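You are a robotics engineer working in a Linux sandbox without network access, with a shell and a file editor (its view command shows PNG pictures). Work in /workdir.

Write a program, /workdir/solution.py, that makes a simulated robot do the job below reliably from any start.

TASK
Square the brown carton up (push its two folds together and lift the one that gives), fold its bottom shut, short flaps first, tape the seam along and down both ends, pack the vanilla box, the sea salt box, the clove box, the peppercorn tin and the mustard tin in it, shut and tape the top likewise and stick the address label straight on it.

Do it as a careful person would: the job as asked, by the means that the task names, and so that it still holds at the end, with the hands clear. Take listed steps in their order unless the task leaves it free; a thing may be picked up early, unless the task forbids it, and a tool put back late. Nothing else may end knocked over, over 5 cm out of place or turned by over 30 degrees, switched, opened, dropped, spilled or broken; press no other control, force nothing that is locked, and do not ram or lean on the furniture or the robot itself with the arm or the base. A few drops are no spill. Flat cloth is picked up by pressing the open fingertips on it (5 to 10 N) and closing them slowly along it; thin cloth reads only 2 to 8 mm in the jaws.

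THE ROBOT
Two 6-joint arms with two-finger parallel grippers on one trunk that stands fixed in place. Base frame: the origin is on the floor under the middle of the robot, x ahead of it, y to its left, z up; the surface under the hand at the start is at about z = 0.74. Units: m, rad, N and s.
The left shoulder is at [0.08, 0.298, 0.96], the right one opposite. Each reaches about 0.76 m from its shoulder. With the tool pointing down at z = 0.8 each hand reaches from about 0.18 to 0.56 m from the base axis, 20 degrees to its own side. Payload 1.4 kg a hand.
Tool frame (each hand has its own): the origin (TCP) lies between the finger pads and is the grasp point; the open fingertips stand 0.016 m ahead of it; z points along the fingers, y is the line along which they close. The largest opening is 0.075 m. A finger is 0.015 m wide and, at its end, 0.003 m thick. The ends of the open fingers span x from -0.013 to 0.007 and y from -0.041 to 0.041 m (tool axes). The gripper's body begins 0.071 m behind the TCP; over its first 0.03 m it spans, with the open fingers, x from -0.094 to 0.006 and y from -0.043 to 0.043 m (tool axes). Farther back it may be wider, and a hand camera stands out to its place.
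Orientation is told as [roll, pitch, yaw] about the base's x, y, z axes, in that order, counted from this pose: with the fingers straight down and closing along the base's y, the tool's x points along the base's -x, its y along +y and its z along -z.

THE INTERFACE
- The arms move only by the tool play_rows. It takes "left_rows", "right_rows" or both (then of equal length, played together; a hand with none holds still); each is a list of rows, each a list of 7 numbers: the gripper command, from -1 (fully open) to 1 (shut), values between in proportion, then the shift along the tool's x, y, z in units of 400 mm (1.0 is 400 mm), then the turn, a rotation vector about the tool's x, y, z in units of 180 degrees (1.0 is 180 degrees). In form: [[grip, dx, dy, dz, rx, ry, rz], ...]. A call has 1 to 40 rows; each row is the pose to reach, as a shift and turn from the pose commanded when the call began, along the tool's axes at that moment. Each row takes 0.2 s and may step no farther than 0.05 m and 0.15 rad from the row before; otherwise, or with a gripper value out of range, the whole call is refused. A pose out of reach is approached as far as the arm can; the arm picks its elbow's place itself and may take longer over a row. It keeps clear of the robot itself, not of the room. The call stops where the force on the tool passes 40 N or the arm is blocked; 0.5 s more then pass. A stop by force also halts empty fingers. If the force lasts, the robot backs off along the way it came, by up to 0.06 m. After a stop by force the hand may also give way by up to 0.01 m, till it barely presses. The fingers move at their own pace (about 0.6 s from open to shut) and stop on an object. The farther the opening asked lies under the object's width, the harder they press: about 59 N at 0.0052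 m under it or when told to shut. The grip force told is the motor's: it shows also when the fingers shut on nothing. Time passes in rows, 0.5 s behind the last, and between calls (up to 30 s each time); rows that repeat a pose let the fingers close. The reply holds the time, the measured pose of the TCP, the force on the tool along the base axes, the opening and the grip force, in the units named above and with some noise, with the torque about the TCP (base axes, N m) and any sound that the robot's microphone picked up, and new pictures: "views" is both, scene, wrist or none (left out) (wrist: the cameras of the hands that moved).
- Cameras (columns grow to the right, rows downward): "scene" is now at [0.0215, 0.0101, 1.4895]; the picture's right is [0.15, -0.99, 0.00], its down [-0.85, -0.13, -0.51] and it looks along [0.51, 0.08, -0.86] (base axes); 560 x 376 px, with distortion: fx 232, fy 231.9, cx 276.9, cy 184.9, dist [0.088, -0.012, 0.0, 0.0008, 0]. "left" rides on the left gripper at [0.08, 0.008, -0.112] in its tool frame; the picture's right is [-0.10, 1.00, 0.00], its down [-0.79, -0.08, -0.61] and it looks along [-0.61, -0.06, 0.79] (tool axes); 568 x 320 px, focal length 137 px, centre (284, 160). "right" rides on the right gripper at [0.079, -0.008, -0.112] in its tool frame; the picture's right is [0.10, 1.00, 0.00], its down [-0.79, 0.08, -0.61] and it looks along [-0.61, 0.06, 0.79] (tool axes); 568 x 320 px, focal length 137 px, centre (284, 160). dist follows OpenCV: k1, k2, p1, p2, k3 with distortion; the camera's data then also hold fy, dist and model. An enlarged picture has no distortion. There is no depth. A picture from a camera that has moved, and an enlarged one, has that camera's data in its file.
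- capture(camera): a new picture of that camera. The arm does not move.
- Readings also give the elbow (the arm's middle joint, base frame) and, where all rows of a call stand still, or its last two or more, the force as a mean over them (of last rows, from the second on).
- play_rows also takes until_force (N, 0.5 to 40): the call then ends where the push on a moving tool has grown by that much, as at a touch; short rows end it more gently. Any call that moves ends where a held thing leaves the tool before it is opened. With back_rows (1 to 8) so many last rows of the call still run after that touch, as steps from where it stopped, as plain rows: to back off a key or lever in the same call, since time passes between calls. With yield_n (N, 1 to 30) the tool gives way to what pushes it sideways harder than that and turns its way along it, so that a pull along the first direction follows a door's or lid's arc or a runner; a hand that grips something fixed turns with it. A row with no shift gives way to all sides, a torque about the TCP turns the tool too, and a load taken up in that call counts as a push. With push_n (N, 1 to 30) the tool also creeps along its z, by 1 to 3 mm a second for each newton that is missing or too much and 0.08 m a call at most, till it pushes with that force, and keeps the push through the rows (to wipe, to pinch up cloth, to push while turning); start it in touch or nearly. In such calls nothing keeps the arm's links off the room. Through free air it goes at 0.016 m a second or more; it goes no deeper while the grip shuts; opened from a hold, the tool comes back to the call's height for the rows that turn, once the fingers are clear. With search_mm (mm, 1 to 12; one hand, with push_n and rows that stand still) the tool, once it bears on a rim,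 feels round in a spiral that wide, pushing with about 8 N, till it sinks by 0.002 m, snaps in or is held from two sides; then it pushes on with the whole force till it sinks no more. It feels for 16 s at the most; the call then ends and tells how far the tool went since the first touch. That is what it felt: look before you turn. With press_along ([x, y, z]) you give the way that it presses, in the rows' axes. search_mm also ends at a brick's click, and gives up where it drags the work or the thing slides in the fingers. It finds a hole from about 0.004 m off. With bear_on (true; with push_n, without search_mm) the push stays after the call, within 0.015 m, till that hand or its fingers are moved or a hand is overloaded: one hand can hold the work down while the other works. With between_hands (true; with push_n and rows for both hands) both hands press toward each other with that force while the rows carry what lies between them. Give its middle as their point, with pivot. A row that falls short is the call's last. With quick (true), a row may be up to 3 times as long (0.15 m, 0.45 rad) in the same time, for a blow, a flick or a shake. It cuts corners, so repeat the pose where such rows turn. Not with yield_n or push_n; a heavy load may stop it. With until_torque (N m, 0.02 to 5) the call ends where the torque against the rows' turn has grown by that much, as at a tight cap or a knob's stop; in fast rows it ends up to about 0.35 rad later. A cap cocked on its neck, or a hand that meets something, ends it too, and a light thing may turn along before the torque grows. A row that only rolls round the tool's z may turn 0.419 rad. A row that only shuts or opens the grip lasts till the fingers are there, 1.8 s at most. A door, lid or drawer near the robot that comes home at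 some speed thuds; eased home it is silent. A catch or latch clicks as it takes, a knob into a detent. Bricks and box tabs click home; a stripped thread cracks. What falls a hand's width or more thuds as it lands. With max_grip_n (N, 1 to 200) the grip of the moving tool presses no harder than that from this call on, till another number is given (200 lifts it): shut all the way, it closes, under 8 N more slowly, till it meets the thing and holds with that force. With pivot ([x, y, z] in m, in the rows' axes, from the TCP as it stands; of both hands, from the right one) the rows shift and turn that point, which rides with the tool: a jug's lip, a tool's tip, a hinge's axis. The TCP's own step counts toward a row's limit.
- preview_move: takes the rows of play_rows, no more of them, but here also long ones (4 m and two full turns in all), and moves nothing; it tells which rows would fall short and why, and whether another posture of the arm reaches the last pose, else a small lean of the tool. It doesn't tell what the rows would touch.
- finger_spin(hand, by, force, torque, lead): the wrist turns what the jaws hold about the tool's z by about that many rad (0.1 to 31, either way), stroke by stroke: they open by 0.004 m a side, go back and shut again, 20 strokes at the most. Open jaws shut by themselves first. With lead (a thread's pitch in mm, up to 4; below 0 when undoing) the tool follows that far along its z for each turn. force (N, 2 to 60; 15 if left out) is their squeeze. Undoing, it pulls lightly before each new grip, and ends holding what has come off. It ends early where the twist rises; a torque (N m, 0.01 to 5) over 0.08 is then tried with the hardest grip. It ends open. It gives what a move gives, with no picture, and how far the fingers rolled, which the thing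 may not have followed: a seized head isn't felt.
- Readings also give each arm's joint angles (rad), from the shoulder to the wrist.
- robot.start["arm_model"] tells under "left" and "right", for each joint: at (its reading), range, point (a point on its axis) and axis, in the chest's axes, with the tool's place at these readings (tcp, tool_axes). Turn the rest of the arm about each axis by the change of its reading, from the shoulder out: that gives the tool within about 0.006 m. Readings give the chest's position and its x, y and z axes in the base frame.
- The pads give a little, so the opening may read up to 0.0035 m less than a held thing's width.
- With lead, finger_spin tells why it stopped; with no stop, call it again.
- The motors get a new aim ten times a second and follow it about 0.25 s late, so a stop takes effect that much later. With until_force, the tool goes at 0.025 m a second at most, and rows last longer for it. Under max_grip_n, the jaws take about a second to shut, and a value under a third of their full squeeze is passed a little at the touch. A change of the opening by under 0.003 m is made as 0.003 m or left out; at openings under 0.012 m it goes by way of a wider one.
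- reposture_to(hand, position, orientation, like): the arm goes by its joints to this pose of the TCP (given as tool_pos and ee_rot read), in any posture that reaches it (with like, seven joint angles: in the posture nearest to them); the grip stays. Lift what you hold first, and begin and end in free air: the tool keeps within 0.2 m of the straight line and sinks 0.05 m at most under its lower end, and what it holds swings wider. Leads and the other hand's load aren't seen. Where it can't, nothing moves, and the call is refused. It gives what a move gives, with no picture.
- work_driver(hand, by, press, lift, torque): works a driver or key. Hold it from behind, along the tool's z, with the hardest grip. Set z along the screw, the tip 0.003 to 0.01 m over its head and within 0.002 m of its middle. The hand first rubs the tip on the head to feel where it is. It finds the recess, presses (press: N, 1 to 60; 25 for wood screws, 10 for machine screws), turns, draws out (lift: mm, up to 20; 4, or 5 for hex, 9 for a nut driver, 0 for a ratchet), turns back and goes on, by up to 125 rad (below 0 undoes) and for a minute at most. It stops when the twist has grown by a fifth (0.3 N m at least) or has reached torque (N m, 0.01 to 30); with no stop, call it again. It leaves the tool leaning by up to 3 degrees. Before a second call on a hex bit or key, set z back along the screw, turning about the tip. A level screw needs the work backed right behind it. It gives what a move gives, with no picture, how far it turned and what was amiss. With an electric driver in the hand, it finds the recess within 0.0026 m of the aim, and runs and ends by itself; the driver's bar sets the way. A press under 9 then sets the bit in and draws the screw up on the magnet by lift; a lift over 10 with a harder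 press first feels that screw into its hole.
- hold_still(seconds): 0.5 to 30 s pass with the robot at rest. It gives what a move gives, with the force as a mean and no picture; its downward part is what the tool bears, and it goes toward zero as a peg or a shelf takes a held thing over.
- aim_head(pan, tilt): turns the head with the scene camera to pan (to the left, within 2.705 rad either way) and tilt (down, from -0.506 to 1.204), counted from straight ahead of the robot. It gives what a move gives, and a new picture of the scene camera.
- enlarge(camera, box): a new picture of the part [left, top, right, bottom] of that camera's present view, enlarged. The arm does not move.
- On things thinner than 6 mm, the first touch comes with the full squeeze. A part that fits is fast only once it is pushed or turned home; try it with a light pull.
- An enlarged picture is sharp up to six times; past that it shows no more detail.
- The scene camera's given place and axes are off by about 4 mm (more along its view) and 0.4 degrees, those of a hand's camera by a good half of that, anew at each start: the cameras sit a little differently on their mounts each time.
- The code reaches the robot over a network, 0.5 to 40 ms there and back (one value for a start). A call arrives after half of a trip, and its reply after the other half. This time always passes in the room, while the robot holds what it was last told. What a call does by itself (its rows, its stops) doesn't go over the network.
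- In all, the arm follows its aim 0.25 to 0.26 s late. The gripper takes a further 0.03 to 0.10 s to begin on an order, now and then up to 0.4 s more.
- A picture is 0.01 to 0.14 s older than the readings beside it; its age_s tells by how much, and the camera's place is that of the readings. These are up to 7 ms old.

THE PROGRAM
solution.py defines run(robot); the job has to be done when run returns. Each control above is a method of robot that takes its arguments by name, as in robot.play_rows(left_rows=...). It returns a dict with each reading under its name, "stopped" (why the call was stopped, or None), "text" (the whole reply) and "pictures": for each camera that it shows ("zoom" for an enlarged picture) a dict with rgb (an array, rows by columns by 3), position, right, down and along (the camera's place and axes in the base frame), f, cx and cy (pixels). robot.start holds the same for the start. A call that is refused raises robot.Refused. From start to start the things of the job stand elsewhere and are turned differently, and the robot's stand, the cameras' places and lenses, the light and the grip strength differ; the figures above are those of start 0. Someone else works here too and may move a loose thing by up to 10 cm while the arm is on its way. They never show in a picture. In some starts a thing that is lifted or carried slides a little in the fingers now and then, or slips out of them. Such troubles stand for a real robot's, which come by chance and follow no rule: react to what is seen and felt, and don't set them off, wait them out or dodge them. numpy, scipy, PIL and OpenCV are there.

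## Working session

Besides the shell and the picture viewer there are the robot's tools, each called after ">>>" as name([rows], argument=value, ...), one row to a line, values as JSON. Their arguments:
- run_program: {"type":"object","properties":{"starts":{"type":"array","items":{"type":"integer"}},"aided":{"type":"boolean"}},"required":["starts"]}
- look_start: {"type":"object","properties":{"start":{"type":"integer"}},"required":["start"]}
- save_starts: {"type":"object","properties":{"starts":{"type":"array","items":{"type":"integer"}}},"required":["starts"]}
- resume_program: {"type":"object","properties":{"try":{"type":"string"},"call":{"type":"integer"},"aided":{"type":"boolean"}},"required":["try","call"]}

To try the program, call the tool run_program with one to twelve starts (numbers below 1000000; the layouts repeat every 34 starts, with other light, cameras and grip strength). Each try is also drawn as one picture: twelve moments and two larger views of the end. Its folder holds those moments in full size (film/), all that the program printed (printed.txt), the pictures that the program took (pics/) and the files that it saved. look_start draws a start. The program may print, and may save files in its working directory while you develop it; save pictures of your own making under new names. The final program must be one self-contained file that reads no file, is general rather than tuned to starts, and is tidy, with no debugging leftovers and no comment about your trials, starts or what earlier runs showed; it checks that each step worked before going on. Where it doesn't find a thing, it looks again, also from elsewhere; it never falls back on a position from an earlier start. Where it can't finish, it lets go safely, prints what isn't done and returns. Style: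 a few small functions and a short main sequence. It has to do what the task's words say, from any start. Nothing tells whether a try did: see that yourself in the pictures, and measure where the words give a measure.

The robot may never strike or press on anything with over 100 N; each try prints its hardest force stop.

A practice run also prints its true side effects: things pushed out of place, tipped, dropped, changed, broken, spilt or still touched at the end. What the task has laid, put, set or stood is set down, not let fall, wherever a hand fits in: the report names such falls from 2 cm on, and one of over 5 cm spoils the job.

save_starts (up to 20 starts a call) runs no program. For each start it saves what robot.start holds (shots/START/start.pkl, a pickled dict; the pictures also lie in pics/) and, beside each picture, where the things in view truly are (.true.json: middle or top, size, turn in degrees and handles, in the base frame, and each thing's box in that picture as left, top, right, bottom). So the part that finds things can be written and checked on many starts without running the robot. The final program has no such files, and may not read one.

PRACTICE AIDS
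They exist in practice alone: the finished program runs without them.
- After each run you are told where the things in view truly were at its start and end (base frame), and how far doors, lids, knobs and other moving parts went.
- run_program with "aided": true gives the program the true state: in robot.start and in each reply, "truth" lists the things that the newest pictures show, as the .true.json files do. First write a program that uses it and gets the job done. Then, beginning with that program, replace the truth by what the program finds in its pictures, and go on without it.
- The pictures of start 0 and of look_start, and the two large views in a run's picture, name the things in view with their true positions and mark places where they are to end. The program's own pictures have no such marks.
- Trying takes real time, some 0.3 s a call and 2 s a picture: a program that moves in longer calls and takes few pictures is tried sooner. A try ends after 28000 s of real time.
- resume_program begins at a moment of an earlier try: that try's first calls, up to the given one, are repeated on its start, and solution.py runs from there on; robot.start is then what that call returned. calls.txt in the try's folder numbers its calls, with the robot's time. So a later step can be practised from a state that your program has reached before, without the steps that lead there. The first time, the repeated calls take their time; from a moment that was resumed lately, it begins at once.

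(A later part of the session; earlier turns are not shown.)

```bash
cd /workdir && cat src/c_sight.py src/d_things.py && cat vis.py t.py
```

```text
# ---------------------------------------------------------------- pictures

GRAIN = 0.004


def prism(box):
    """A box as a solid: the corners of its lower and of its upper face."""
    corners = np.array([[[i, j, k] for i, j in ((-1, -1), (1, -1), (1, 1), (-1, 1))] for k in (-1, 1)])
    return box[:3] + (corners * box[3:6]) @ box[6:].reshape(3, 3).T


def drum(box):
    """The upright cylinder in a box, as a solid."""
    ring = apply(rz(np.arange(0, 360, 15)), X * 1.006)
    return box[:3] + (np.array([ring - Z, ring + Z]) * box[3:6]) @ box[6:].reshape(3, 3).T


def edges(solids):
    parts = [(np.stack([s, np.roll(s, 1, 1)], 2).reshape(-1, 2, 3), np.swapaxes(s, 0, 1)) for s in solids]
    return np.concatenate([part for pair in parts for part in pair])


def fill(shape, outlines):
    """A mask of the convex hulls of some sets of pixels."""
    mask = np.zeros(shape, np.uint8)
    for points in outlines:
        points = np.clip(points[np.isfinite(points).all(1)], -1e4, 1e4)
        if len(points):
            cv2.fillConvexPoly(mask, cv2.convexHull(np.round(16 * points - 8).astype(np.int32)), 1, shift=4)
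    return mask


def ramp(values, low, high):
    return np.clip((values - low) / (high - low), 0, 1)


class View:
    """A picture, its camera, and which of its pixels may be trusted."""

    def __init__(self, picture, balance=1.0):
        self.rgb = (picture['rgb'] / balance / 255).astype(np.float32)
        self.place = np.array(picture['position'], float)
        self.axes = Rotation.from_matrix(np.column_stack([picture[k] for k in ('right', 'down', 'along')])).as_matrix()
        self.focal = vec(picture['f'], picture.get('fy', picture['f']))
        self.middle = vec(picture['cx'], picture['cy'])
        self.lens = np.zeros(5) if picture.get('dist') is None else picture['dist']
        self.free = np.ones(self.rgb.shape[:2], np.float32)

    def moved(self, error):
        """The same picture, with its camera shifted and turned in its own axes."""
        view = copy.copy(self)
        view.place = self.place + self.axes @ error[:3]
        view.axes = self.axes @ Rotation.from_rotvec(error[3:]).as_matrix()
        return view

    def project(self, points):
        x, y, z = np.moveaxis((points - self.place) @ self.axes, -1, 0)
        z = np.where(z > 0.01, z, np.nan)
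        x, y, (k1, k2, p1, p2, k3) = x / z, y / z, self.lens
        r = x * x + y * y
        gain = 1 + r * (k1 + r * (k2 + r * k3))
        bent = [x * gain + 2 * p1 * x * y + p2 * (r + 2 * x * x), y * gain + p1 * (r + 2 * y * y) + 2 * p2 * x * y]
        return self.middle + self.focal * np.stack(bent, -1)

    def scale(self, points):
        """Pixels to a metre at these points."""
        return self.focal[0] / np.abs((points - self.place) @ self.axes[:, 2])

    @staticmethod
    def sample(image, pixels):
        at = np.nan_to_num(pixels.reshape(-1, 2), nan=-9.0) - 0.5
        return ndimage.map_coordinates(image, at.T[::-1], float, order=1).reshape(pixels.shape[:-1])

    def paint(self, solids, fine=1):
        return fill(np.multiply(self.free.shape, fine), [fine * self.project(s.reshape(-1, 3)) for s in solids])

    def without(self, solids, margin=2):
        """The same picture, with these solids and some pixels round them not to be trusted."""
        view = copy.copy(self)
        view.free = self.free * (1 - cv2.dilate(self.paint(solids), np.ones((2 * margin + 1,) * 2, np.uint8)))
        return view

    def colour(self, hue, span, least, most=2.0):
        """How much each pixel has a hue within span degrees, and a saturation from least to most."""
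        h, s, v = cv2.split(cv2.cvtColor(cv2.GaussianBlur(self.rgb, (0, 0), 0.6), cv2.COLOR_RGB2HSV))
        s = s * v / (v + 0.02)
        return ramp(np.abs(wrap(h - hue)), 1.3 * span, 0.8 * span) * ramp(s, 0.6 * least, 1.4 * least) * ramp(s, most + 0.1, most)

    def closed(self, image, point, size):
        """An image without the print and gaps that are smaller than size at this point."""
        width = 2 * int(size * self.scale(point) / 2) + 1
        return cv2.morphologyEx(image, cv2.MORPH_CLOSE, cv2.getStructuringElement(cv2.MORPH_ELLIPSE, (width, width)))

    def rim(self, solids):
        """Points on the outline of solids, as edge numbers and places along them, with the outward directions."""
        ends = self.project(edges(solids))
        run = np.nan_to_num(ends[:, 1] - ends[:, 0])
        counts = np.minimum(np.linalg.norm(run, axis=1) / 3 + 0.7, 150).astype(int)
        index = np.repeat(np.arange(len(ends)), counts)
        along = np.concatenate([(np.arange(n) + 0.5) / max(n, 1) for n in counts])[:, None]
        pixels, normals = ends[index, 0] + along * run[index], unit(run[index, ::-1] * vec(1, -1))
        mask = self.paint(solids, 4)
        ahead, behind = (self.sample(mask, 4 * (pixels + step * normals)) > 0.5 for step in (0.5, -0.5))
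        normals[ahead] *= -1
        keep = (ahead != behind) & (self.sample(mask, 4 * (pixels + 3 * normals)) < 0.5) & (self.sample(self.free, pixels) > 0.99)
        return index[keep], along[keep], normals[keep]

    def seek(self, image, pixels, normals, reach):
        """Where, within reach along the normals, the image falls most steeply, and by how much."""
        steps = np.linspace(-1.5, 1.5, 49)
        line = pixels[:, None] + (reach[:, None] * steps)[..., None] * normals[:, None]
        values, free = self.sample(image, line), self.sample(self.free, line)
        fall = ndimage.correlate1d(values, vec(1, 2, 3, 3, 3, 0, -3, -3, -3, -2, -1) / 12, axis=1)
        fall = np.where(ndimage.minimum_filter1d(free, 11, axis=1) > 0.99, fall, 0)
        best = 8 + (fall * (1 - 0.3 * steps ** 2))[:, 8:-8].argmax(1)
        a, b, c = (fall[np.arange(len(best)), best + k] for k in (-1, 0, 1))
        return reach * (steps[best] + np.clip((a - c) / np.minimum(2 * (a - 2 * b + c), -1e-9), -1, 1) / 16), b


def match(model, images, guess, spread, reaches, usable=None):
    """Adjust the numbers of a model until its outlines lie on the edges of some images.

    model(numbers) gives a view and a list of solids for each image. The search narrows through
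    reaches (m). Returns the numbers and, for each image, the part of the outline that met an edge."""
    def outline(numbers, rims):
        points = []
        for (view, solids), (index, along, _) in zip(model(numbers), rims):
            ends = edges(solids)[index]
            points.append(ends[:, 0] + along * (ends[:, 1] - ends[:, 0]))
            yield view, points[-1], view.project(points[-1])

    state = np.zeros(len(guess))
    for reach in reaches:
        numbers = guess + spread * state
        rims = [view.rim(solids) for view, solids in model(numbers)]
        found = []
        for (view, points, pixels), image, (_, _, normals) in zip(outline(numbers, rims), images, rims):
            span = np.clip(reach * view.scale(points), 2, 60)
            offset, fall = view.seek(image, pixels, normals, span)
            good = np.ones(len(points), bool) if usable is None else usable(view, points)
            strength = ramp(fall / max(np.percentile(np.append(fall, 0), 75), 0.05), 0.25, 0.7) * good
            found.append((pixels, normals, offset, span, strength, good))
        pixels, normals, offset, span, strength, _ = map(np.concatenate, zip(*found))
        shifted = [np.concatenate([p for _, _, p in outline(numbers + 0.01 * step, rims)]) for step in np.diag(spread)]
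        slope = np.nan_to_num(((np.array(shifted) - pixels) * normals).sum(-1).T / 0.01)
        step = np.zeros(len(guess))
        for tolerance in (0.6, 0.4, 0.25, 0.2, 0.2):
            weight = strength / (1 + ((offset - slope @ step) / (tolerance * span)) ** 2) / (0.5 * span) ** 2
            step = np.linalg.solve(slope.T @ (weight[:, None] * slope) + np.eye(len(guess)), slope.T @ (weight * offset) - state)
        state = state + step
    met = [(s * (np.abs(o) < 0.6 * r)).sum() / max(good.sum(), 8) for _, _, o, r, s, good in found]
    return guess + spread * state, np.array(met)


def ground(low, high):
    """A grid of points on the plane of the table; x runs down the rows."""
    xs, ys = (np.arange(a, b, GRAIN) + GRAIN / 2 for a, b in zip(low, high))
    return np.stack(np.meshgrid(xs, ys, [TABLE], indexing='ij'), -1)[:, :, 0]


def search(view, image, shape, yaws, low, high, border=0.012):
    """The place (x, y, yaw) between two corners where a shape best covers what stands out in an image."""
    def shadows(x, y, yaw):
        corners = [s.reshape(-1, 3) - view.place for s in shape(vec(x, y, yaw))]
        return [(view.place + c * (TABLE - view.place[2]) / c[:, 2:])[:, 1::-1] - (y, x) for c in corners]

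    reach = np.abs(np.vstack(shadows(*high, yaws[0]))).max() + 0.1
    points = ground(low - reach, high + reach)
    pixels = view.project(points)
    free = view.sample(view.free, pixels).astype(np.float32)
    plan = view.sample(image, pixels).astype(np.float32) * free
    allowed = ((points[..., :2] > low) & (points[..., :2] < high)).all(-1)
    best = (low + high) / 2
    for _ in range(2):
        results = []
        for yaw in yaws:
            outlines = shadows(*best[:2], yaw)
            half = int((np.abs(np.vstack(outlines)).max() + border) / GRAIN) + 1
            inside = fill((2 * half + 1,) * 2, [s / GRAIN + half + 0.5 for s in outlines])
            ring = cv2.dilate(inside, np.ones((3, 3), np.uint8), iterations=round(border / GRAIN)) - inside
            within, around, seen = (cv2.filter2D(a, -1, k / np.float32(k.sum()), borderType=cv2.BORDER_CONSTANT)
                                    for a, k in ((plan, inside), (plan, ring), (free, ring)))
            score = np.where(allowed, within - around / np.maximum(seen, 0.3), -9)
            results.append((score.max(), *points.reshape(-1, 3)[score.argmax(), :2], yaw))
        score, *best = max(results)
        best = np.array(best)
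    return best, score


def table_corners(view):
    """The near right and the far left corner of the table: its first long straight edges seen from the middle."""
    points = ground(vec(0.15, -0.85), vec(1.0, 0.85))
    plan = np.stack([view.sample(view.rgb[..., k], view.project(points)) for k in range(3)], -1)
    plan = np.log(ndimage.gaussian_filter(plan, (0.7, 0.7, 0)) + 0.05)
    xs, ys = points[:, 0, 0], points[0, :, 1]
    across = np.median(np.abs(np.gradient(plan, axis=0)).sum(-1)[:, np.abs(ys) < 0.45], 1)
    along = np.median(np.abs(np.gradient(plan, axis=1)).sum(-1)[xs > 0.35], 0)
    near = xs[(across > 0.07 + 1.5 * np.median(across)) & (xs < 0.42)].max(initial=0.19)
    sides = ys[(along > 0.07 + 1.5 * np.median(along)) & (np.abs(ys) > 0.4)]
    return vec(near, sides[sides < 0].max(initial=-0.8)), vec(0.9, sides[sides > 0].min(initial=0.8))


# ---------------------------------------------------------------- the things on the table

FACING = range(-60, 61, 6)


class Thing:
    """A rigid thing of boxes and drums, standing on the table at a place (x, y, yaw)."""

    def __init__(self, name, parts, colour, yaws, print_size=0.008, around=()):
        self.name, self.parts, self.colour, self.yaws, self.print_size, self.around = name, parts, colour, yaws, print_size, around
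        self.place = None

    def frame(self, place=None):
        x, y, yaw = self.place if place is None else place
        return vec(x, y, TABLE), rz(yaw)

    def solids(self, place=None):
        origin, R = self.frame(place)
        return [origin + form(box) @ R.T for form, box in self.parts]

    def boxes(self, place=None):
        """All of it as an obstacle, with the parts that are not looked for."""
        origin, R = self.frame(place)
        return [block(origin + R @ box[:3], R @ box[6:].reshape(3, 3), 2 * box[3:6]) for box in [b for _, b in self.parts] + list(self.around)]

    def find(self, view, low, high):
        """Look for the thing between two corners of the table, and tell whether it is there."""
        image = view.closed(self.colour(view).astype(np.float32), vec(*(low + high) / 2, TABLE), self.print_size)
        guess, score = search(view, image, self.solids, self.yaws, low, high)
        place, met = match(lambda place: [(view, self.solids(place))], [image], guess, vec(0.01, 0.01, 10), (0.012, 0.008, 0.005, 0.004, 0.004))
        self.quality = score, met[0]
        self.place = place
        return score > 0.2 and met[0] > 0.4


def upright(x, y, size, foot=0.0):
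    return block(vec(x, y, foot + size[2] / 2), np.eye(3), size)


def pale(view):
    """Brightness, for white things, on a scale that copes with shade and glare."""
    return np.log(view.rgb[..., 1:].min(-1) + 0.08) / 1.2 + 2


def item(name, form, size, colour):
    thing = Thing(name, [(form, upright(0, 0, size))], colour, range(0, 180, 10) if form is prism else [0])
    thing.size, thing.round = np.array(size), form is drum
    return thing


def items():
    return [item('vanilla box', prism, (0.115, 0.032, 0.026), pale),
            item('sea salt box', prism, (0.066, 0.046, 0.04), lambda view: view.colour(213, 25, 0.35)),
            item('clove box', prism, (0.06, 0.042, 0.036), lambda view: view.colour(4, 14, 0.35)),
            item('peppercorn tin', drum, (0.053, 0.053, 0.04), lambda view: view.colour(115, 45, 0.2)),
            item('mustard tin', drum, (0.053, 0.053, 0.04), lambda view: view.colour(53, 11, 0.42))]


def tape_gun():
    roll, handle = upright(0.035, 0.009, (0.108, 0.108, 0.048), 0.005), upright(-0.0937, -0.0173, (0.12, 0.022, 0.032), 0.013)
    return Thing('tape gun', [(drum, roll), (prism, handle)], lambda view: view.colour(15, 28, 0.25), range(-180, 180, 10),
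                 around=[upright(0.11, -0.035, (0.088, 0.056, 0.058))])


def label_on_feeder():
    return Thing('address label', [(prism, upright(0, 0, (0.114, 0.076, 0.0004), 0.0748))], pale, FACING,
                 around=[upright(0.024, 0, (0.125, 0.12, 0.075))])


def leaflet():
    return Thing('leaflet', [(prism, block(ry(30) @ vec(0, 0, 0.1515), ry(30), (0.004, 0.423, 0.303)))], pale, FACING, 0.03)


class Carton:
    """The carton: its place (x, y, yaw), its shear, and the angles of the flaps at its two ends.

    Its length runs along the y of its frame. It lies on a long wall, with the low flaps toward the
    robot, or stands with the high flaps up. Walls and flaps are counted far, left, near, right."""

    name = 'carton'

    def __init__(self):
        self.place, self.shear, self.low, self.high = None, 178.0, np.zeros(4), np.zeros(4)
        self.standing = False

    def frame(self, place=None):
        """The middle of the squared carton, and its axes."""
        x, y, yaw = self.place if place is None else place
        above = BOARD + WIDTH / 2 if not self.standing else HEIGHT / 2 + (0.002 if self.low.min() > 80 else FLAP)
        return vec(x, y, TABLE + above), rz(yaw)

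    def boxes(self, place=None, bends=None):
        centre, F = self.frame(place)
        shear, low, high = (self.shear, self.low, self.high) if bends is None else (bends[0], bends[1:5], bends[5:])
        return carton_panels(centre, F @ rz(90) @ rx(0 if self.standing else 90), shear, low, high)

    def solids(self, place=None, bends=None):
        return [prism(box) for box in self.boxes(place, bends)]

    @staticmethod
    def colour(view):
        return view.colour(34, 14, 0.22)
import pickle,glob,os,sys,time
os.environ['OMP_NUM_THREADS']='1'
for f in sorted(glob.glob('/workdir/src/[a-l]_*.py')): exec(compile(open(f).read(),f,'exec'))
from PIL import Image
np.set_printoptions(precision=4, suppress=True, linewidth=200); V=vec
def data():
    for d in sorted(glob.glob('/workdir/runs/050*')):
        st,log=pickle.load(open(d+'/data.pkl','rb')); yield int(d[-2:]),st,log,{t['name']:t for l in log[:-1] for t in l[1]['truth']}
def pic(l): return list(l[1]['pictures'].values())[0]
def draw(view,solids,k=1,im=None,col=(0,255,255)):
    if im is None: im=cv2.resize((np.clip(view.rgb,0,1)**.8*255).astype('u1'),None,fx=k,fy=k,interpolation=cv2.INTER_CUBIC)
    for a,b in view.project(edges(solids))*k:
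        if np.isfinite([a,b]).all(): cv2.line(im,tuple((a*16-8).astype(int).tolist()),tuple((b*16-8).astype(int).tolist()),col,1,cv2.LINE_8,4)
    return im
def sheet(ims,cols,name='/workdir/pics/a.png'):
    h,w=max(i.shape[0] for i in ims),max(i.shape[1] for i in ims); ims=[np.pad(i,((0,h-i.shape[0]),(0,w-i.shape[1]),(0,0))) for i in ims]; ims+=[0*ims[0]]*(-len(ims)%cols)
    Image.fromarray(np.vstack([np.hstack(ims[i:i+cols]) for i in range(0,len(ims),cols)])).save(name)
from vis import *
ims=[]; E={}
for n,st,log,T in data():
    t0=time.time(); v=View(pic(log[0])); px=np.stack([v.sample(v.rgb[...,k],v.project(ground(V(.35,-.4),V(.9,.4))[::5,::5])) for k in range(3)],-1).reshape(-1,3); px=px[px.max(1)<np.median(px.max(1))]; bal=np.median(px/px.mean(1,keepdims=True),0)
    deck=[prism(TRUNK[0])]; v,vi,vt,vc=[View(pic(l),bal).without(deck) for l in log[:4]]
    low,high=table_corners(v); lf=leaflet(); lf.find(v,V(.5,-.5),V(.95,.5)); known=lf.solids()
    c=Carton(); shape=lambda p:c.solids(p+V(*(rz(p[2])@V(0,.075,0))[:2],0)); img=c.colour(v); p,s=search(v.without(known),img,shape,range(-90,90,6),low,high)
    p,met=match(lambda p:[(vc.without(known),shape(p))],[c.colour(vc)],p,V(.01,.01,5),(.02,.012,.006,.004)); c.place=p+V(*(rz(p[2])@V(0,.075,0))[:2],0); known+=c.solids()
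    t=T['brown carton inside']; ref=V(*(V(*t['top'])+rz(t['yaw']+90)@V(.045,-.075,0))[:2],t['yaw']+90); off=p-ref; off[2]=wrap(off[2],180)
    line='%d tab %s lf %s %s | carton %s %.2f %.2f'%(n,np.r_[low,high[1]].round(2),lf.place.round(2),np.round(lf.quality,2),(off*V(1e3,1e3,1)).round(1),s,met[0]); a,b=draw(vi,[]),draw(vt,[])
    for th,vv,im in [(tape_gun(),vt,b),(label_on_feeder(),vt,b)]+[(i,vi,a) for i in items()[::-1]]:
        ok=th.find(vv.without(known,1),low,high); known+=th.solids() if 'label' not in th.name else [prism(x) for x in th.boxes()]; draw(vv,th.solids(),im=im); t=T.get(th.name,T.get('red '+th.name))
        e=th.place-V(*t['centre'][:2],t['yaw']+90*('label' in th.name)) if t else np.full(3,np.nan); e[:2]=(e[:2]-off[:2])*1e3; e[2]=wrap(e[2],180)*('tin' not in th.name); E.setdefault(th.name,[]).append([*e,*th.quality])
    print(line,'%.1fs'%(time.time()-t0)); ims+=[a[:,:470],b[:,:400]]
for k,e in E.items(): e=np.array(e); print(k,'mean',np.nanmean(e,0).round(1)[:3],'maxdev',np.nanmax(np.abs(e-np.nanmean(e,0)),0).round(1)[:3],'score',e[:,3].min().round(2),'met',e[:,4].min().round(2))
sheet([np.hstack(ims[i:i+2]) for i in range(0,24,2)][:8],2)
```

```bash
cd /workdir && for f in src/dev.py src/x_sq.py src/e6.py src/x_turn.py src/x_flap.py src/x_spin.py src/x_gun.py src/x_tape.py; do echo "#### $f"; cat $f; done
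```

```text
#### src/dev.py

# ---------------------------------------------------------------- dev only
import pickle, os, sys, json, time
from PIL import Image
np.set_printoptions(precision=4, suppress=True, linewidth=200)
V = vec
class Spy:
    """counts calls, keeps truth"""
    def __init__(s, robot):
        s._r = robot; s.start = robot.start; s.Refused = robot.Refused; s.n = 0; s.truth = {}; s.last = robot.start; s.eat(robot.start); s.log=[]
    def eat(s, r):
        if r.get('truth') is not None: s.truth = {t['name']: t for t in r['truth']}
        if 'clock' in r: s.last = r
    def __getattr__(s, name):
        f = getattr(s._r, name)
        def g(**kw):
            r = f(**kw); s.n += 1; s.eat(r)
            open('replies.txt','a').write('#%d %s %s\n'%(s.n,name,r.get('text','')[:1500].replace('\n',' | ')))
            if r.get('stopped'): print('STOP', s.n, name, r['stopped'])
            if 'out of reach' in r.get('text', ''): print('REACH', s.n, [l for l in r['text'].split('\n') if 'out of reach' in l])
            snd = [l for l in r.get('text', '').split('\n') if 'sound' in l.lower() or 'heard' in l.lower()]
            if snd: print('SOUND', s.n, snd)
            return r
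        return g
def project(c, P):
    P = np.asarray(P, float) - c['position']; z = P @ c['along']; x = P @ c['right'] / z; y = P @ c['down'] / z
    if c.get('dist') is not None:
        k1, k2, p1, p2, k3 = c['dist']; r = x*x + y*y; g = 1 + r*(k1 + r*(k2 + r*k3))
        x, y = x*g + 2*p1*x*y + p2*(r + 2*x*x), y*g + p1*(r + 2*y*y) + 2*p2*x*y
    return np.stack([c['cx'] + c['f']*x, c['cy'] + c.get('fy', c['f'])*y], -1)
def boxat(c, P, r):
    u = project(c, P); k = c['f']*r/((np.asarray(P) - c['position']) @ c['along']); H, W = c['rgb'].shape[:2]
    return [int(v) for v in (max(0, u[0] - k*W/H), max(0, u[1] - k), min(W, u[0] + k*W/H), min(H, u[1] + k))]
def savepic(name, p):
    Image.fromarray(p['rgb']).save(name + '.png'); pickle.dump({k: v for k, v in p.items() if k != 'rgb'}, open(name + '.cam', 'wb'))
def tr(b):
    out = []
    for n, t in b.robot.truth.items():
        if n == 'brown carton': out.append('C%s y%s t%s' % (str(t['centre']).replace(' ', ''), t['yaw'], t['tilt']))
        elif n.startswith('brown carton') and 'now' in t and (abs(t['now']) > .5 or 'wall' in n): out.append(''.join(w[0] for w in n.split()[2:]) + ':%g' % t['now'])
    return ' '.join(sorted(out))
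def snap(b, name, P=V(.42, 0, .84), r=.2):
    p = b.robot.enlarge(camera='scene', box=boxat(b.scene, P, r))['pictures']['zoom']; savepic(name, p); print(name, tr(b)); return p
def cap(b, name, cam):
    p = b.robot.capture(camera=cam)['pictures'][cam]; savepic(name, p); return p
def show(b, tag='', hs='LR'):
    for n in hs:
        h = b.left if n == 'L' else b.right; p, R = h.pose(); pt, Rt = h.pose(h.goal)
        print(tag, n, p.round(3), 'e', ((p - pt)*1e3).round(0), (rotvec(R @ Rt.T)/DEG).round(0), 'F', h.force().round(0), 'w%.4f' % h.width)
def checkpoint(b, name):
    spy = b.robot; b.robot = None
    b.truth_then = spy.truth; pickle.dump((spy.n, _freeze(b)), open('ck_%s.pkl' % name, 'wb')); b.robot = spy
    print('CHECKPOINT', name, 'call', spy.n, 't=%.0f' % spy.last['clock'])
def _freeze(o, memo=None):
    memo = {} if memo is None else memo
    if type(o).__name__ in globals() and hasattr(o, '__dict__') and not isinstance(o, type):
        if id(o) in memo: return ('__ref', id(o))
        memo[id(o)] = 1; return ('__obj', type(o).__name__, id(o), {k: _freeze(v, memo) for k, v in o.__dict__.items()})
    if isinstance(o, dict): return {k: _freeze(v, memo) for k, v in o.items()}
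    if type(o) in (list, tuple): return type(o)(_freeze(v, memo) for v in o)
    return o
def _thaw(o, memo):
    if isinstance(o, tuple) and o and isinstance(o[0], str) and o[0] == '__ref': return memo[o[1]]
    if isinstance(o, tuple) and o and isinstance(o[0], str) and o[0] == '__obj':
        x = memo[o[2]] = object.__new__(globals()[o[1]]); x.__dict__.update({k: _thaw(v, memo) for k, v in o[3].items()}); return x
    if isinstance(o, dict): return {k: _thaw(v, memo) for k, v in o.items()}
    if type(o) in (list, tuple): return type(o)(_thaw(v, memo) for v in o)
    return o
def restore(robot, run, name):
    import glob
    n, o = pickle.load(open(glob.glob('/workdir/runs/%03d_*/ck_%s.pkl' % (run, name))[0], 'rb')); b = _thaw(o, {})
    b.robot = Spy(robot); b.robot.n = n
    if hasattr(b, 'truth_then'): b.robot.truth = b.truth_then
    for h in b.hands: h.__dict__.setdefault("load", np.zeros((0, 4)))
    return b
def begin(robot, cls=None):
    b = (cls or Body)(Spy(robot)); b.scene = robot.start['pictures']['scene']; return b
def table_box(): return block(V(.9, 0, .69), np.eye(3), (1.6, 2, .1))
def search(h, pts, opening, obst, yaws=range(-180, 180, 15), leans=range(0, 91, 10), rolls=range(-180, 180, 15), spare=.02, top=5, cap=.02):
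    """pts: tip places; obst: list of box lists (one per point) or one list"""
    Rs, g = attitudes(yaws, leans, rolls); pts = np.array(pts, float)
    q, m = h.solve(pts[:, None], Rs[None]); m = m.min(0); ok = m > .05
    Rs, g, q, m = Rs[ok], g[ok], q[:, ok], m[ok]
    if not isinstance(obst[0], list): obst = [obst]*len(pts)
    c = np.min([clearance(h, q[i], opening, obst[i], spare) for i in range(len(pts))], 0)
    s = np.minimum(c, cap)*50 + np.minimum(m, .5); o = np.argsort(-s)[:top]
    for i in o: print('  att', g[i], 'clear %.3f margin %.2f' % (c[i], m[i]), q[0, i].round(1))
    return Rs[o[0]]
def att(y, l, r): return attitudes([y], [l], [r])[0][0]
def overlay(p, name, b=None, boxes=()):
    im = p['rgb'].copy()
    for h in (b.hands if b else ()):
        for u in project(p, arm_spheres(h, h.q, h.width)[0]): cv2.circle(im, tuple(int(v) for v in u), 1, (255, 0, 0), -1)
    for x in boxes:
        S = np.array([[i, j, k] for i in (-1, 1) for j in (-1, 1) for k in (-1, 1)]); u = project(p, x[:3] + (S*x[3:6]) @ x[6:].reshape(3, 3).T).round().astype(int)
        for i in range(8):
            for j in range(i):
                if np.abs(S[i] - S[j]).sum() == 2: cv2.line(im, tuple(map(int, u[i])), tuple(map(int, u[j])), (0, 255, 255), 1)
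    Image.fromarray(im).save(name + '.png')
def follow(h, pts, opening, obst, yaws=range(-180, 180, 15), leans=range(0, 91, 10), rolls=range(-180, 180, 15), spare=.02, cap=.02, smooth=.5, pr=True):
    Rs, g = attitudes(yaws, leans, rolls); pts = np.array(pts, float)
    if not isinstance(obst[0], list): obst = [obst]*len(pts)
    layers = []
    for p, ob in zip(pts, obst):
        q, m = h.solve(p, Rs); ok = np.flatnonzero(m > .08); c = clearance(h, q[ok], opening, ob, spare)
        s = -np.minimum(c, cap)*100 - 2*np.minimum(m[ok], .4) + 10*(c < .005); o = np.argsort(s)[:600]
        layers.append((ok[o], q[ok[o]], s[o], c[o], m[ok[o]]))
    tot = layers[0][2]; back = []
    for a, c in zip(layers, layers[1:]):
        d = tot[:, None] + smooth*10*((a[1][:, None] - c[1][None])**2).sum(-1); back.append(d.argmin(0)); tot = d.min(0) + c[2]
    idx = [int(tot.argmin())]
    for k in back[::-1]: idx.insert(0, int(k[idx[0]]))
    for i, l in zip(idx, layers):
        if pr: print('  att', g[l[0][i]], 'clear %.3f margin %.2f' % (l[3][i], l[4][i]), l[1][i].round(1))
    return [Rs[l[0][i]] for i, l in zip(idx, layers)]
SIDES = ('front', 'left', 'back', 'right')
def true_carton(truth):
    g = lambda n: truth.get('brown carton ' + n)
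    lw = next((f(g(n)['now']) for n, f in (('left wall', float), ('right wall', float), ('back wall', lambda a: 180 - a)) if g(n)), 90.)
    low, high = ([g('%s %s flap' % (s, e))['now'] if g('%s %s flap' % (s, e)) else np.nan for s in SIDES] for e in ('bottom', 'top'))
    P = carton_panels(np.zeros(3), np.eye(3), 180 - lw, np.nan_to_num(low), np.nan_to_num(high)); A, B = [], []
    for i, s in enumerate(SIDES):
        for k, t in enumerate((g(s + ' wall') if i else truth.get('brown carton'), g(s + ' bottom flap'), g(s + ' top flap'))):
            if t: A.append(P[3*i + k][:3]); B.append(t['centre'])
    if len(A) < 3: return None
    A, B = np.array(A), np.array(B); R = Rotation.align_vectors(B - B.mean(0), A - A.mean(0))[0].as_matrix()
    return B.mean(0) - R @ A.mean(0), R, lw, np.array(low), np.array(high)
def tr(b):
    c = true_carton(b.robot.truth)
    if c is None: return 'carton unseen'
    f = lambda a: ','.join('?' if np.isnan(x) else '%.0f' % x for x in a); k = np.abs(c[1][2]).argmax()
    return 'C%s yaw%.1f up%s%s tilt%.0f lw%.1f bot %s top %s' % (c[0].round(3), np.degrees(np.arctan2(-c[1][0, 0], c[1][1, 0])), '+-'[int(c[1][2, k] < 0)], 'xyz'[k], np.degrees(np.arccos(min(1, abs(c[1][2, k])))), c[2], f(c[3]), f(c[4]))
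#### src/x_sq.py

def T(b, n): return b.robot.truth[n]
def wall(b):
    for n, x in b.robot.truth.items():
        if n.endswith('left wall') or n.endswith('right wall'): return x['now']
def shift_item(b, h, name, to, yaw=0, pitch=-10):
    R = rz(yaw) @ ry(pitch) @ DOWN; h.tip = np.zeros(3)
    for k in range(3):
        p = T(b, name)['centre'][:2]
        b.move({h: way(V(*p, .86), R, opening=OPEN)}); b.settle(h)
        b.move({h: [way(V(*p, .764)), way(opening=SHUT, rows=4)]}, .1)
        if h.width > .02: break
        b.move({h: way(V(*p, .86), R, opening=OPEN)}); cap(b, 'w', h.side)
    b.move({h: [way(V(*p, .85)), way(V(*to, .85)), way(V(*to, .765)), way(opening=OPEN, rows=4), way(V(*to, .88))]}, .15)
def square(b, x=.441, y=-.007, rl=33, w=.009):
    L, R = b.left, b.right
    RL = rx(-rl) @ ry(-15) @ DOWN; RR = rx(38) @ ry(-15) @ DOWN
    yl = y + .105; yr = y - .255
    L.tip = V(.004, -.003, .016); R.tip = V(.004, .003 + w/2, .016)
    b.move({L: way((x + .005, yl + .012, .86), RL, opening=0), R: way((x + .005, yr - .012, .86), RR, opening=w)})
    b.move({L: way((x + .005, yl + .012, .765)), R: way((x + .005, yr - .012, .77))}, .1); b.settle(L, R); show(b)
    b.move({L: way((x + .005, yl + .012, .742), push=(0, 0, -1)), R: way((x + .005, yr - .012, .747), push=(0, 0, -1))}, .05); show(b)
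    zl = L.pose()[0][2]; zr = R.pose()[0][2]
    snap(b, 'a0', V(x, y - .05, .8))
    b.move({L: way((x, yl, zl), push=(0, -3, -1.5)), R: way((x, yr, zr), push=(0, 3, -1.5))}, .03); show(b); print(tr(b))
    for F, z in ((8, .0), (8, .015), (11, .015), (14, .015), (17, .015), (22, .02)):
        s = z/.36
        b.move({L: way(push=(0, -F, F*s - 1)), R: way((x, yr, zr + z), push=(0, F, -F*s + .5))}, .03); print(F, z, tr(b))
        if wall(b) > 4: break
    else: raise Failed('no')
    show(b)
    b.sq = (x, y, zr, zl)
    arc(b, [(11, F), (13, F), (15, F), (17, F - 2), (20, 7), (24, 5)])
    arc(b, [(t, 4) for t in range(28, 61, 4)])
    arc(b, [(t, 3) for t in range(62, 91, 4)])
def corner(b, th):
    x, y, zr, zl = b.sq
    return V(x, y - .105 - .15*np.cos(th*DEG), zr - .005 + .15*np.sin(th*DEG))
def arc(b, ths):
    L, R = b.hands; x, y, zr, zl = b.sq; rs, ls = [], []
    for th, F in ths:
        f = corner(b, th); d = unit(V(x, y + .105, zl) - f)
        rs.append(way(f, push=F*d)); ls.append(way(push=-F*d*Y - 2*Z))
    b.move({R: rs, L: ls}); show(b, hs='R'); print(tr(b))
#### src/e6.py
def run(robot):
    b = restore(robot, 23, 'o'); L, R = b.hands
    def over(ths, F=4):
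        b.move({R: [way(corner(b, t), push=F*V(0, .2 - np.cos(t*DEG), -np.sin(t*DEG))) for t in ths]}); print(ths[-1], tr(b))
    b.robot.hold_still(seconds=30); print(tr(b))
    out = lambda t: corner(b, t) + .012*V(0, -np.cos(t*DEG), np.sin(t*DEG))
    over(range(130, 105, -4), 1)
    b.move({R: [way(out(100), push=(0, 0, 0)), way(out(90) + V(0, -.08, .02))]}, .05); snap(b, 'a0')
    checkpoint(b, 'tube')
    roll_over(b, (.42, 0), .8655)
    checkpoint(b, 'up')
#### src/x_turn.py
MIRROR = np.diag([1., -1, 1])
def mirror(R): return MIRROR @ R @ MIRROR
def roll_over(b, to, z1, psi=30, gam=-25, squeeze=7, off=(0, 0), lift=.905, opening=.04, tag='turned'):
    L, R = b.hands
    C, F0, panels = cart(b)
    Rg = ry(psi) @ rx(-90) @ DOWN @ ry(gam); G = {L: Rg, R: mirror(Rg)}
    def both(C, F, gap=0., push=0., **k):
        return {h: way(C + F @ V(off[0], h.sign*(.1085 + gap), off[1]), F @ G[h], push=-push*h.sign*(F @ Y), **k) for h in b.hands}
    def go(legs, v): return b.move({h: [l[h] for l in legs] for h in b.hands}, v)
    for h in b.hands:
        h.tip = V(.005, 0, .016); w = both(C, F0, .03)[h]; travel(b, h, w['p'], w['R'], panels, opening)
    b.settle(L, R)
    go([both(C, F0), both(C, F0, 0, squeeze, rows=3)], .05); show(b); print(tr(b))
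    up = lambda t: V(*(C[:2] + t*(np.array(to) - C[:2])), lift)
    go([both(up(0), F0, 0, squeeze)] + [both(up(t), rz((1 - t)*np.degrees(rotvec(F0)[2])) @ ry(90*t), 0, squeeze) for t in np.linspace(0, 1, 7)[1:]], .1); show(b); print(tr(b))
    go([both(V(*to, z1), ry(90), 0, squeeze)], .05); print(tr(b))
    go([both(V(*to, z1), ry(90), 0, 0), both(V(*to, z1), ry(90), .04)], .05)
    snap(b, tag, V(*to, .87))
    if os.environ.get('DRY'): os.environ['DRYC'] = str((*to, z1, 0))
#### src/x_flap.py
def cart(b):
    if os.environ.get('DRYC'): C = V(*eval(os.environ['DRYC'])); return C[:3], rz(C[3]), [table_box()]
    C, RC, lw, low, high = true_carton(b.robot.truth)
    yaw = np.degrees(np.arctan2(-RC[0, 0], RC[1, 0])); yaw = wrap(yaw, 180)
    return C, rz(yaw), carton_panels(C, RC, 180 - lw, np.nan_to_num(low), np.nan_to_num(high)) + [table_box()]
def short_flaps(b, end=155, lean=45, r=.058, hold=30, start=0):
    L, R = b.hands; C, F, P = cart(b)
    def at(h, th, off=.004): return C + F @ V(0, h.sign*(.105 - r*np.sin(th*DEG) + off*np.cos(th*DEG)), .047 + r*np.cos(th*DEG) + off*np.sin(th*DEG))
    for h in b.hands:
        h.tip = V(0, 0, .016); travel(b, h, at(h, start, .025), F @ att(-90*h.sign, lean, 0), P, .03)
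    b.settle(L, R)
    A = lambda h, t: F @ att(-90*h.sign, np.interp(t, [0, 90, 130], [lean, 40, 32]), 0)
    b.move({h: [way(at(h, t), A(h, t)) for t in np.arange(start, end + 1, 5)] for h in b.hands}, .08); print('in', tr(b))
    b.robot.hold_still(seconds=hold); b.robot.hold_still(seconds=hold)
    b.move({h: [way(at(h, t), A(h, t)) for t in np.arange(end, 69, -10)] + [way(C + F @ V(0, .05*h.sign, .16))] for h in b.hands}, .1); print('  out', tr(b))
def long_flaps(b, hold=30):
    L, R = b.hands; C, F, P = cart(b); L.tip = V(.004, 0, .016)
    def at(h, th, off=None):
        r = np.interp(th, [0, 30, 90], [.062, .064, .056])
        if off is None: off = np.interp(th, [0, 45, 90], [.014, .004, .002]) if h is R else .003
        return C + F @ V(-h.sign*(.075 - r*np.sin(th*DEG) + off*np.cos(th*DEG)), 0 if h is L else .02, .0505 + r*np.cos(th*DEG) + off*np.sin(th*DEG))
    A = lambda h, t: F @ (att(0, np.interp(t, [10, 55], [48, 68]), 0) if h is L else att(78, 56, 0))
    def arc(h, a, c): return [way(at(h, t), A(h, t), push=min(t/4, 5)*(F @ V(h.sign*np.cos(t*DEG), 0, -np.sin(t*DEG)*min(1, t/60)))) for t in np.arange(a, c + 1, 8.5)]
    travel(b, L, at(L, 0, .025), A(L, 0), P, OPEN); travel(b, R, at(R, 0, .035), A(R, 0), P, 0); b.settle(L, R)
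    mv = b.move
    def spy(*a, **k): r = mv(*a, **k); print(tr(b)[:8], tr(b)[-30:], *[x for h in b.hands for x in (h.push.round(0), ((h.pose()[0] - h.pose(h.goal)[0])*1e3).round(0))]); return r
    b.move = spy; b.track({h: arc(h, 5, 90) for h in b.hands}); del b.move
    b.move({h: way(push=(0, 0, -6.5)) for h in b.hands}); print('long', tr(b)); show(b)
    snap(b, 'long', C)
    b.robot.hold_still(seconds=hold)
    b.move({h: [way(at(h, t), push=(0, 0, 0)) for t in (80, 65, 50)] + [way(C + F @ (V(.03, -.06, .14) if h is R else V(-.06, 0, .14)))] for h in b.hands}, .1); print('  out', tr(b))
def hold_flaps(b, y=.06, force=12):
    L, R = b.hands; C, F, P = cart(b); L.tip = V(0, 0, .016)
    travel(b, L, C + F @ V(0, y, .12), F @ att(-80, 45, 0), P, .05); b.settle(L)
    b.move({L: [way(C + F @ V(0, y, .056), push=(0, 0, -8)), way(push=(0, 0, -force))]}, .05); print('held', tr(b)); show(b, hs='L')
#### src/x_spin.py
def spin(b, to, yaw, sides, dz=.02, squeeze=5):
    L, R = b.hands; C, F, P = cart(b); y0 = np.degrees(rotvec(F)[2])
    def at(h, t, gap=0., push=0., **k):
        y = y0 + t*(yaw - y0); c = C + t*(V(*to, C[2]) - C); n = h.sign*rz(y) @ (X if sides else Y)
        if sides: A = att(-92, 58, 0) if h is L else att(y + 5, 58, 0)
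        else: A = att(-90 + y*.9, 58, 0) if h is L else att(80 + y*.14, 62, y*.35)
        return way(c + n*((.0785 if sides else .1085) + gap) + dz*Z, A, push=-push*n, **k)
    for h in b.hands:
        h.tip = V(.004, 0, .016); w = at(h, 0, .03); travel(b, h, w['p'], w['R'], P, 0)
    b.settle(L, R)
    b.move({h: [at(h, 0), at(h, 0, 0, squeeze, rows=3)] for h in b.hands}, .05); print(tr(b)[:40])
    b.move({h: [at(h, t, 0, squeeze) for t in np.linspace(0, 1, 8)[1:]] for h in b.hands}, .08); print(tr(b)[:40])
    b.move({h: [at(h, 1, 0, 0), at(h, 1, .025)] for h in b.hands}, .05); snap(b, 'spun', V(*to, .87))
    if os.environ.get('DRY'): os.environ['DRYC'] = str((*to, float(C[2]), yaw))
def long_flaps(b, hold=30):
    L, R = b.hands; C, F, P = cart(b); L.tip = R.tip = V(.004, 0, .016)
    def at(h, th, off=None):
        r = np.interp(th, [0, 30, 90], [.062, .064, .056])
        if off is None: off = np.interp(th, [0, 45, 90], [.008, .004, .002]) if h is L else .003
        return C + F @ V(h.sign*(.075 - r*np.sin(th*DEG) + off*np.cos(th*DEG)), 0, .0505 + r*np.cos(th*DEG) + off*np.sin(th*DEG))
    A = lambda h, t: F @ att(0, np.interp(t, [10, 55], [48, 60]), 0) if h is R else att(-88, 56, 0)
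    def arc(h, a, c): return [way(at(h, t), A(h, t), push=min(t/4, 5)*(F @ V(-h.sign*np.cos(t*DEG), 0, -np.sin(t*DEG)*min(1, t/60)))) for t in np.arange(a, c + 1, 8.5)]
    travel(b, R, at(R, 0, .025), A(R, 0), P, OPEN); travel(b, L, at(L, 0, .035), A(L, 0), P, 0); b.settle(L, R)
    mv = b.move
    def spy(*a, **k): r = mv(*a, **k); return r
    b.move = spy; b.track({h: arc(h, 5, 90) for h in b.hands}); del b.move
    b.move({h: way(push=(0, 0, -6.5)) for h in b.hands}); print('long', tr(b)); show(b)
    snap(b, 'long', C)
    b.robot.hold_still(seconds=hold)
    b.move({h: [way(at(h, t), push=(0, 0, 0)) for t in (80, 65, 50)] + [way(C + F @ V(.06*h.sign, 0, .14))] for h in b.hands}, .1); print('  out', tr(b))
def hold_flaps(b, y=.06, force=12):
    L, R = b.hands; C, F, P = cart(b); L.tip = V(0, 0, .016)
    travel(b, L, C + F @ V(0, y, .12), F @ att(-90, 45, 0), P, .05); b.settle(L)
    b.move({L: [way(C + F @ V(0, y, .056), push=(0, 0, -8)), way(push=(0, 0, -force))]}, .05); print('held', tr(b)); show(b, hs='L')
#### src/x_gun.py
GUN_ROLLER = V(.1415, -.0505, 0); GUN_COM = V(.02, -.005, 0)
def gun_truth(b):
    t = next((t for n, t in b.robot.truth.items() if 'gun' in n and 'size' in t), None)
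    if t: b.gun = {k: t[k] for k in ('centre', 'yaw', 'tilt')}
    return dict(b.gun, seen=bool(t))
def gun_hold(h, ug, Rg):
    """tip = gun origin; Rg = tool axes in the gun frame"""
    tcp = V(ug, -.0173, -.004); h.tip = Rg.T @ -tcp; h.centre = Rg.T @ (GUN_COM - tcp)
def gun_carry(b, h, ug, Rg, to, yaw, mass=.5, lift=.09):
    t = gun_truth(b); G = rz(t['yaw']); c = V(*t['centre']); gun_hold(h, ug, Rg)
    travel(b, h, c + .08*Z, G @ Rg, b.P, .06); b.settle(h); cap(b, 'w1', 'right')
    b.move({h: [way(c), way(opening=0, rows=4)]}, .08)
    h.mass = mass; b.move({h: way(c + lift*Z)}, .08)
    if to is None: return
    b.move({h: [way(V(*to, .769 + lift), rz(yaw) @ Rg), way(V(*to, .775))]}, .12)
    h.mass = 0; b.move({h: [way(V(*to, .769), rows=3), way(opening=.06, rows=4), way(V(*to, .85))]}, .1); b.gun = dict(centre=[*to, .769], yaw=yaw); cap(b, 'w2', 'right'); print(gun_truth(b))
def gun_axes(d):
    d = d*DEG; return np.array([[0, 0, -1], [-np.sin(d), -np.cos(d), 0], [-np.cos(d), np.sin(d), 0]])
def gun_down(b, to, yaw, lift=.12):
    R = b.right; G = b.G; gun_hold(R, -.052, G)
    q = R.solve(V(*to, .769 + lift), rz(yaw) @ G)[0]
    b.move({R: way(q=q)}, .12); b.settle(R); show(b, hs='R')
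    b.move({R: way(V(*to, .775))}, .08); R.mass = 0
    b.move({R: [way(V(*to, .769), rows=3), way(opening=.06, rows=4), way(V(*to, .85))]}, .1); b.gun = dict(centre=[*to, .769], yaw=yaw); cap(b, 'w2', 'right'); print(gun_truth(b))
#### src/x_tape.py
def taper(b):
    L, R = b.hands; C, F = b.C, b.F; G = b.G
    def at(y, z, d, fy=0, fz=0, **k): return way(C + F @ V(-.002, y, .054 + z), F @ gun_axes(d) @ G, push=F @ V(0, fy, fz), **k)
    def go(tag, *ws, v=.04, pic=False):
        b.move({R: list(ws)}, v); p = F.T @ (R.pose()[0] - C) - V(0, 0, .054); Gm = F.T @ R.pose()[1] @ G.T; r = b.robot.last
        print(tag, (p*1e3).round(0), 'd%.0f' % np.degrees(np.arctan2(-Gm[1, 0], -Gm[2, 0])), 'F', R.force().round(0))
        if pic: savepic(tag, b.robot.enlarge(camera='scene', box=boxat(b.scene, V(.42, p[1], .92 + p[2]), .1))['pictures']['zoom'])
        return 'snap' in r['text']
    return at, go
def fetch_gun(b, first=True):
    L, R = b.hands; b.C, b.F, b.P = C, F, P = cart(b)
    if first: gun_carry(b, R, -.075, ry(-18) @ DOWN, (.38, -.46), 55, lift=.05)
    G = ry(-8) @ DOWN @ rz(180)
    gun_carry(b, R, -.052, G, None, 0, lift=.12)
    R.tip = R.tip + G.T @ GUN_ROLLER; b.G = G
    q = R.solve(C + F @ V(0, -.135, .1), F @ gun_axes(5) @ G)[0]
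    b.move({R: way(q=q)}, .12); b.settle(R)
def tape(b):
    L, R = b.hands; b.C, b.F, P = C, F, P = cart(b); at, go = taper(b)
    go('b0', at(-.135, -.05, 3), at(-.1205, -.05, 3), at(-.1205, -.05, 3, 8), at(-.1205, -.05, 3, 8, rows=3))
    go('b1', at(-.1205, -.006, 3, 8))
    go('b2', at(-.1205, .0, 3, 2), at(-.115, .02, 3, 0), at(-.095, .02, 0), at(-.095, .012, 0, 0, -7))
    go('b3', at(-.02, .012, 0, 0, -7), pic=True); print(tr(b))
    top = lambda x, y, z: C + F @ V(x, y, .054 + z)
    b.move({L: [way(push=(0, 0, 0)), way(top(0, .08, .03))]}, .05)
    b.move({L: [way(top(.06, .08, .05), att(-92, 68, 0), opening=.02), way(top(.053, .03, .025))]}, .12); b.settle(L)
    b.move({L: [way(top(.053, .03, .003)), way(push=(0, 0, -14))]}, .05); show(b, hs='L')
    checkpoint(b, 'half')
    go('b4', at(.05, .012, 5, 0, -7), at(.102, .012, 25, 0, -7), pic=True); print(tr(b))
    go('b5', at(.105, .012, 25, 0, 0), at(.128, .012, 45), at(.132, -.012, 55)); print(tr(b))
    checkpoint(b, 'over')
    b.move({R: [at(.1205, -.012, 55), at(.1205, -.012, 55, -8)], L: [way(), way(push=F @ V(0, 6, -14))]}, .03); go('b6', way()); print(tr(b))
    go('b7', at(.1205, -.05, 55, -8), pic=True); print(tr(b))
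    for d in (45, 38, 30, 22):
        if go('c%d' % d, at(.1205, -.05, d, -8), v=.03): break
    b.move({R: [way(push=(0, 0, 0)), at(.15, -.04, 30)], L: way(push=(0, 0, -10))}, .04)
    go('e', at(.15, .05, 20), at(-.1, .08, 10), v=.1); snap(b, 'd', C, .13)
    checkpoint(b, 'cut')
```

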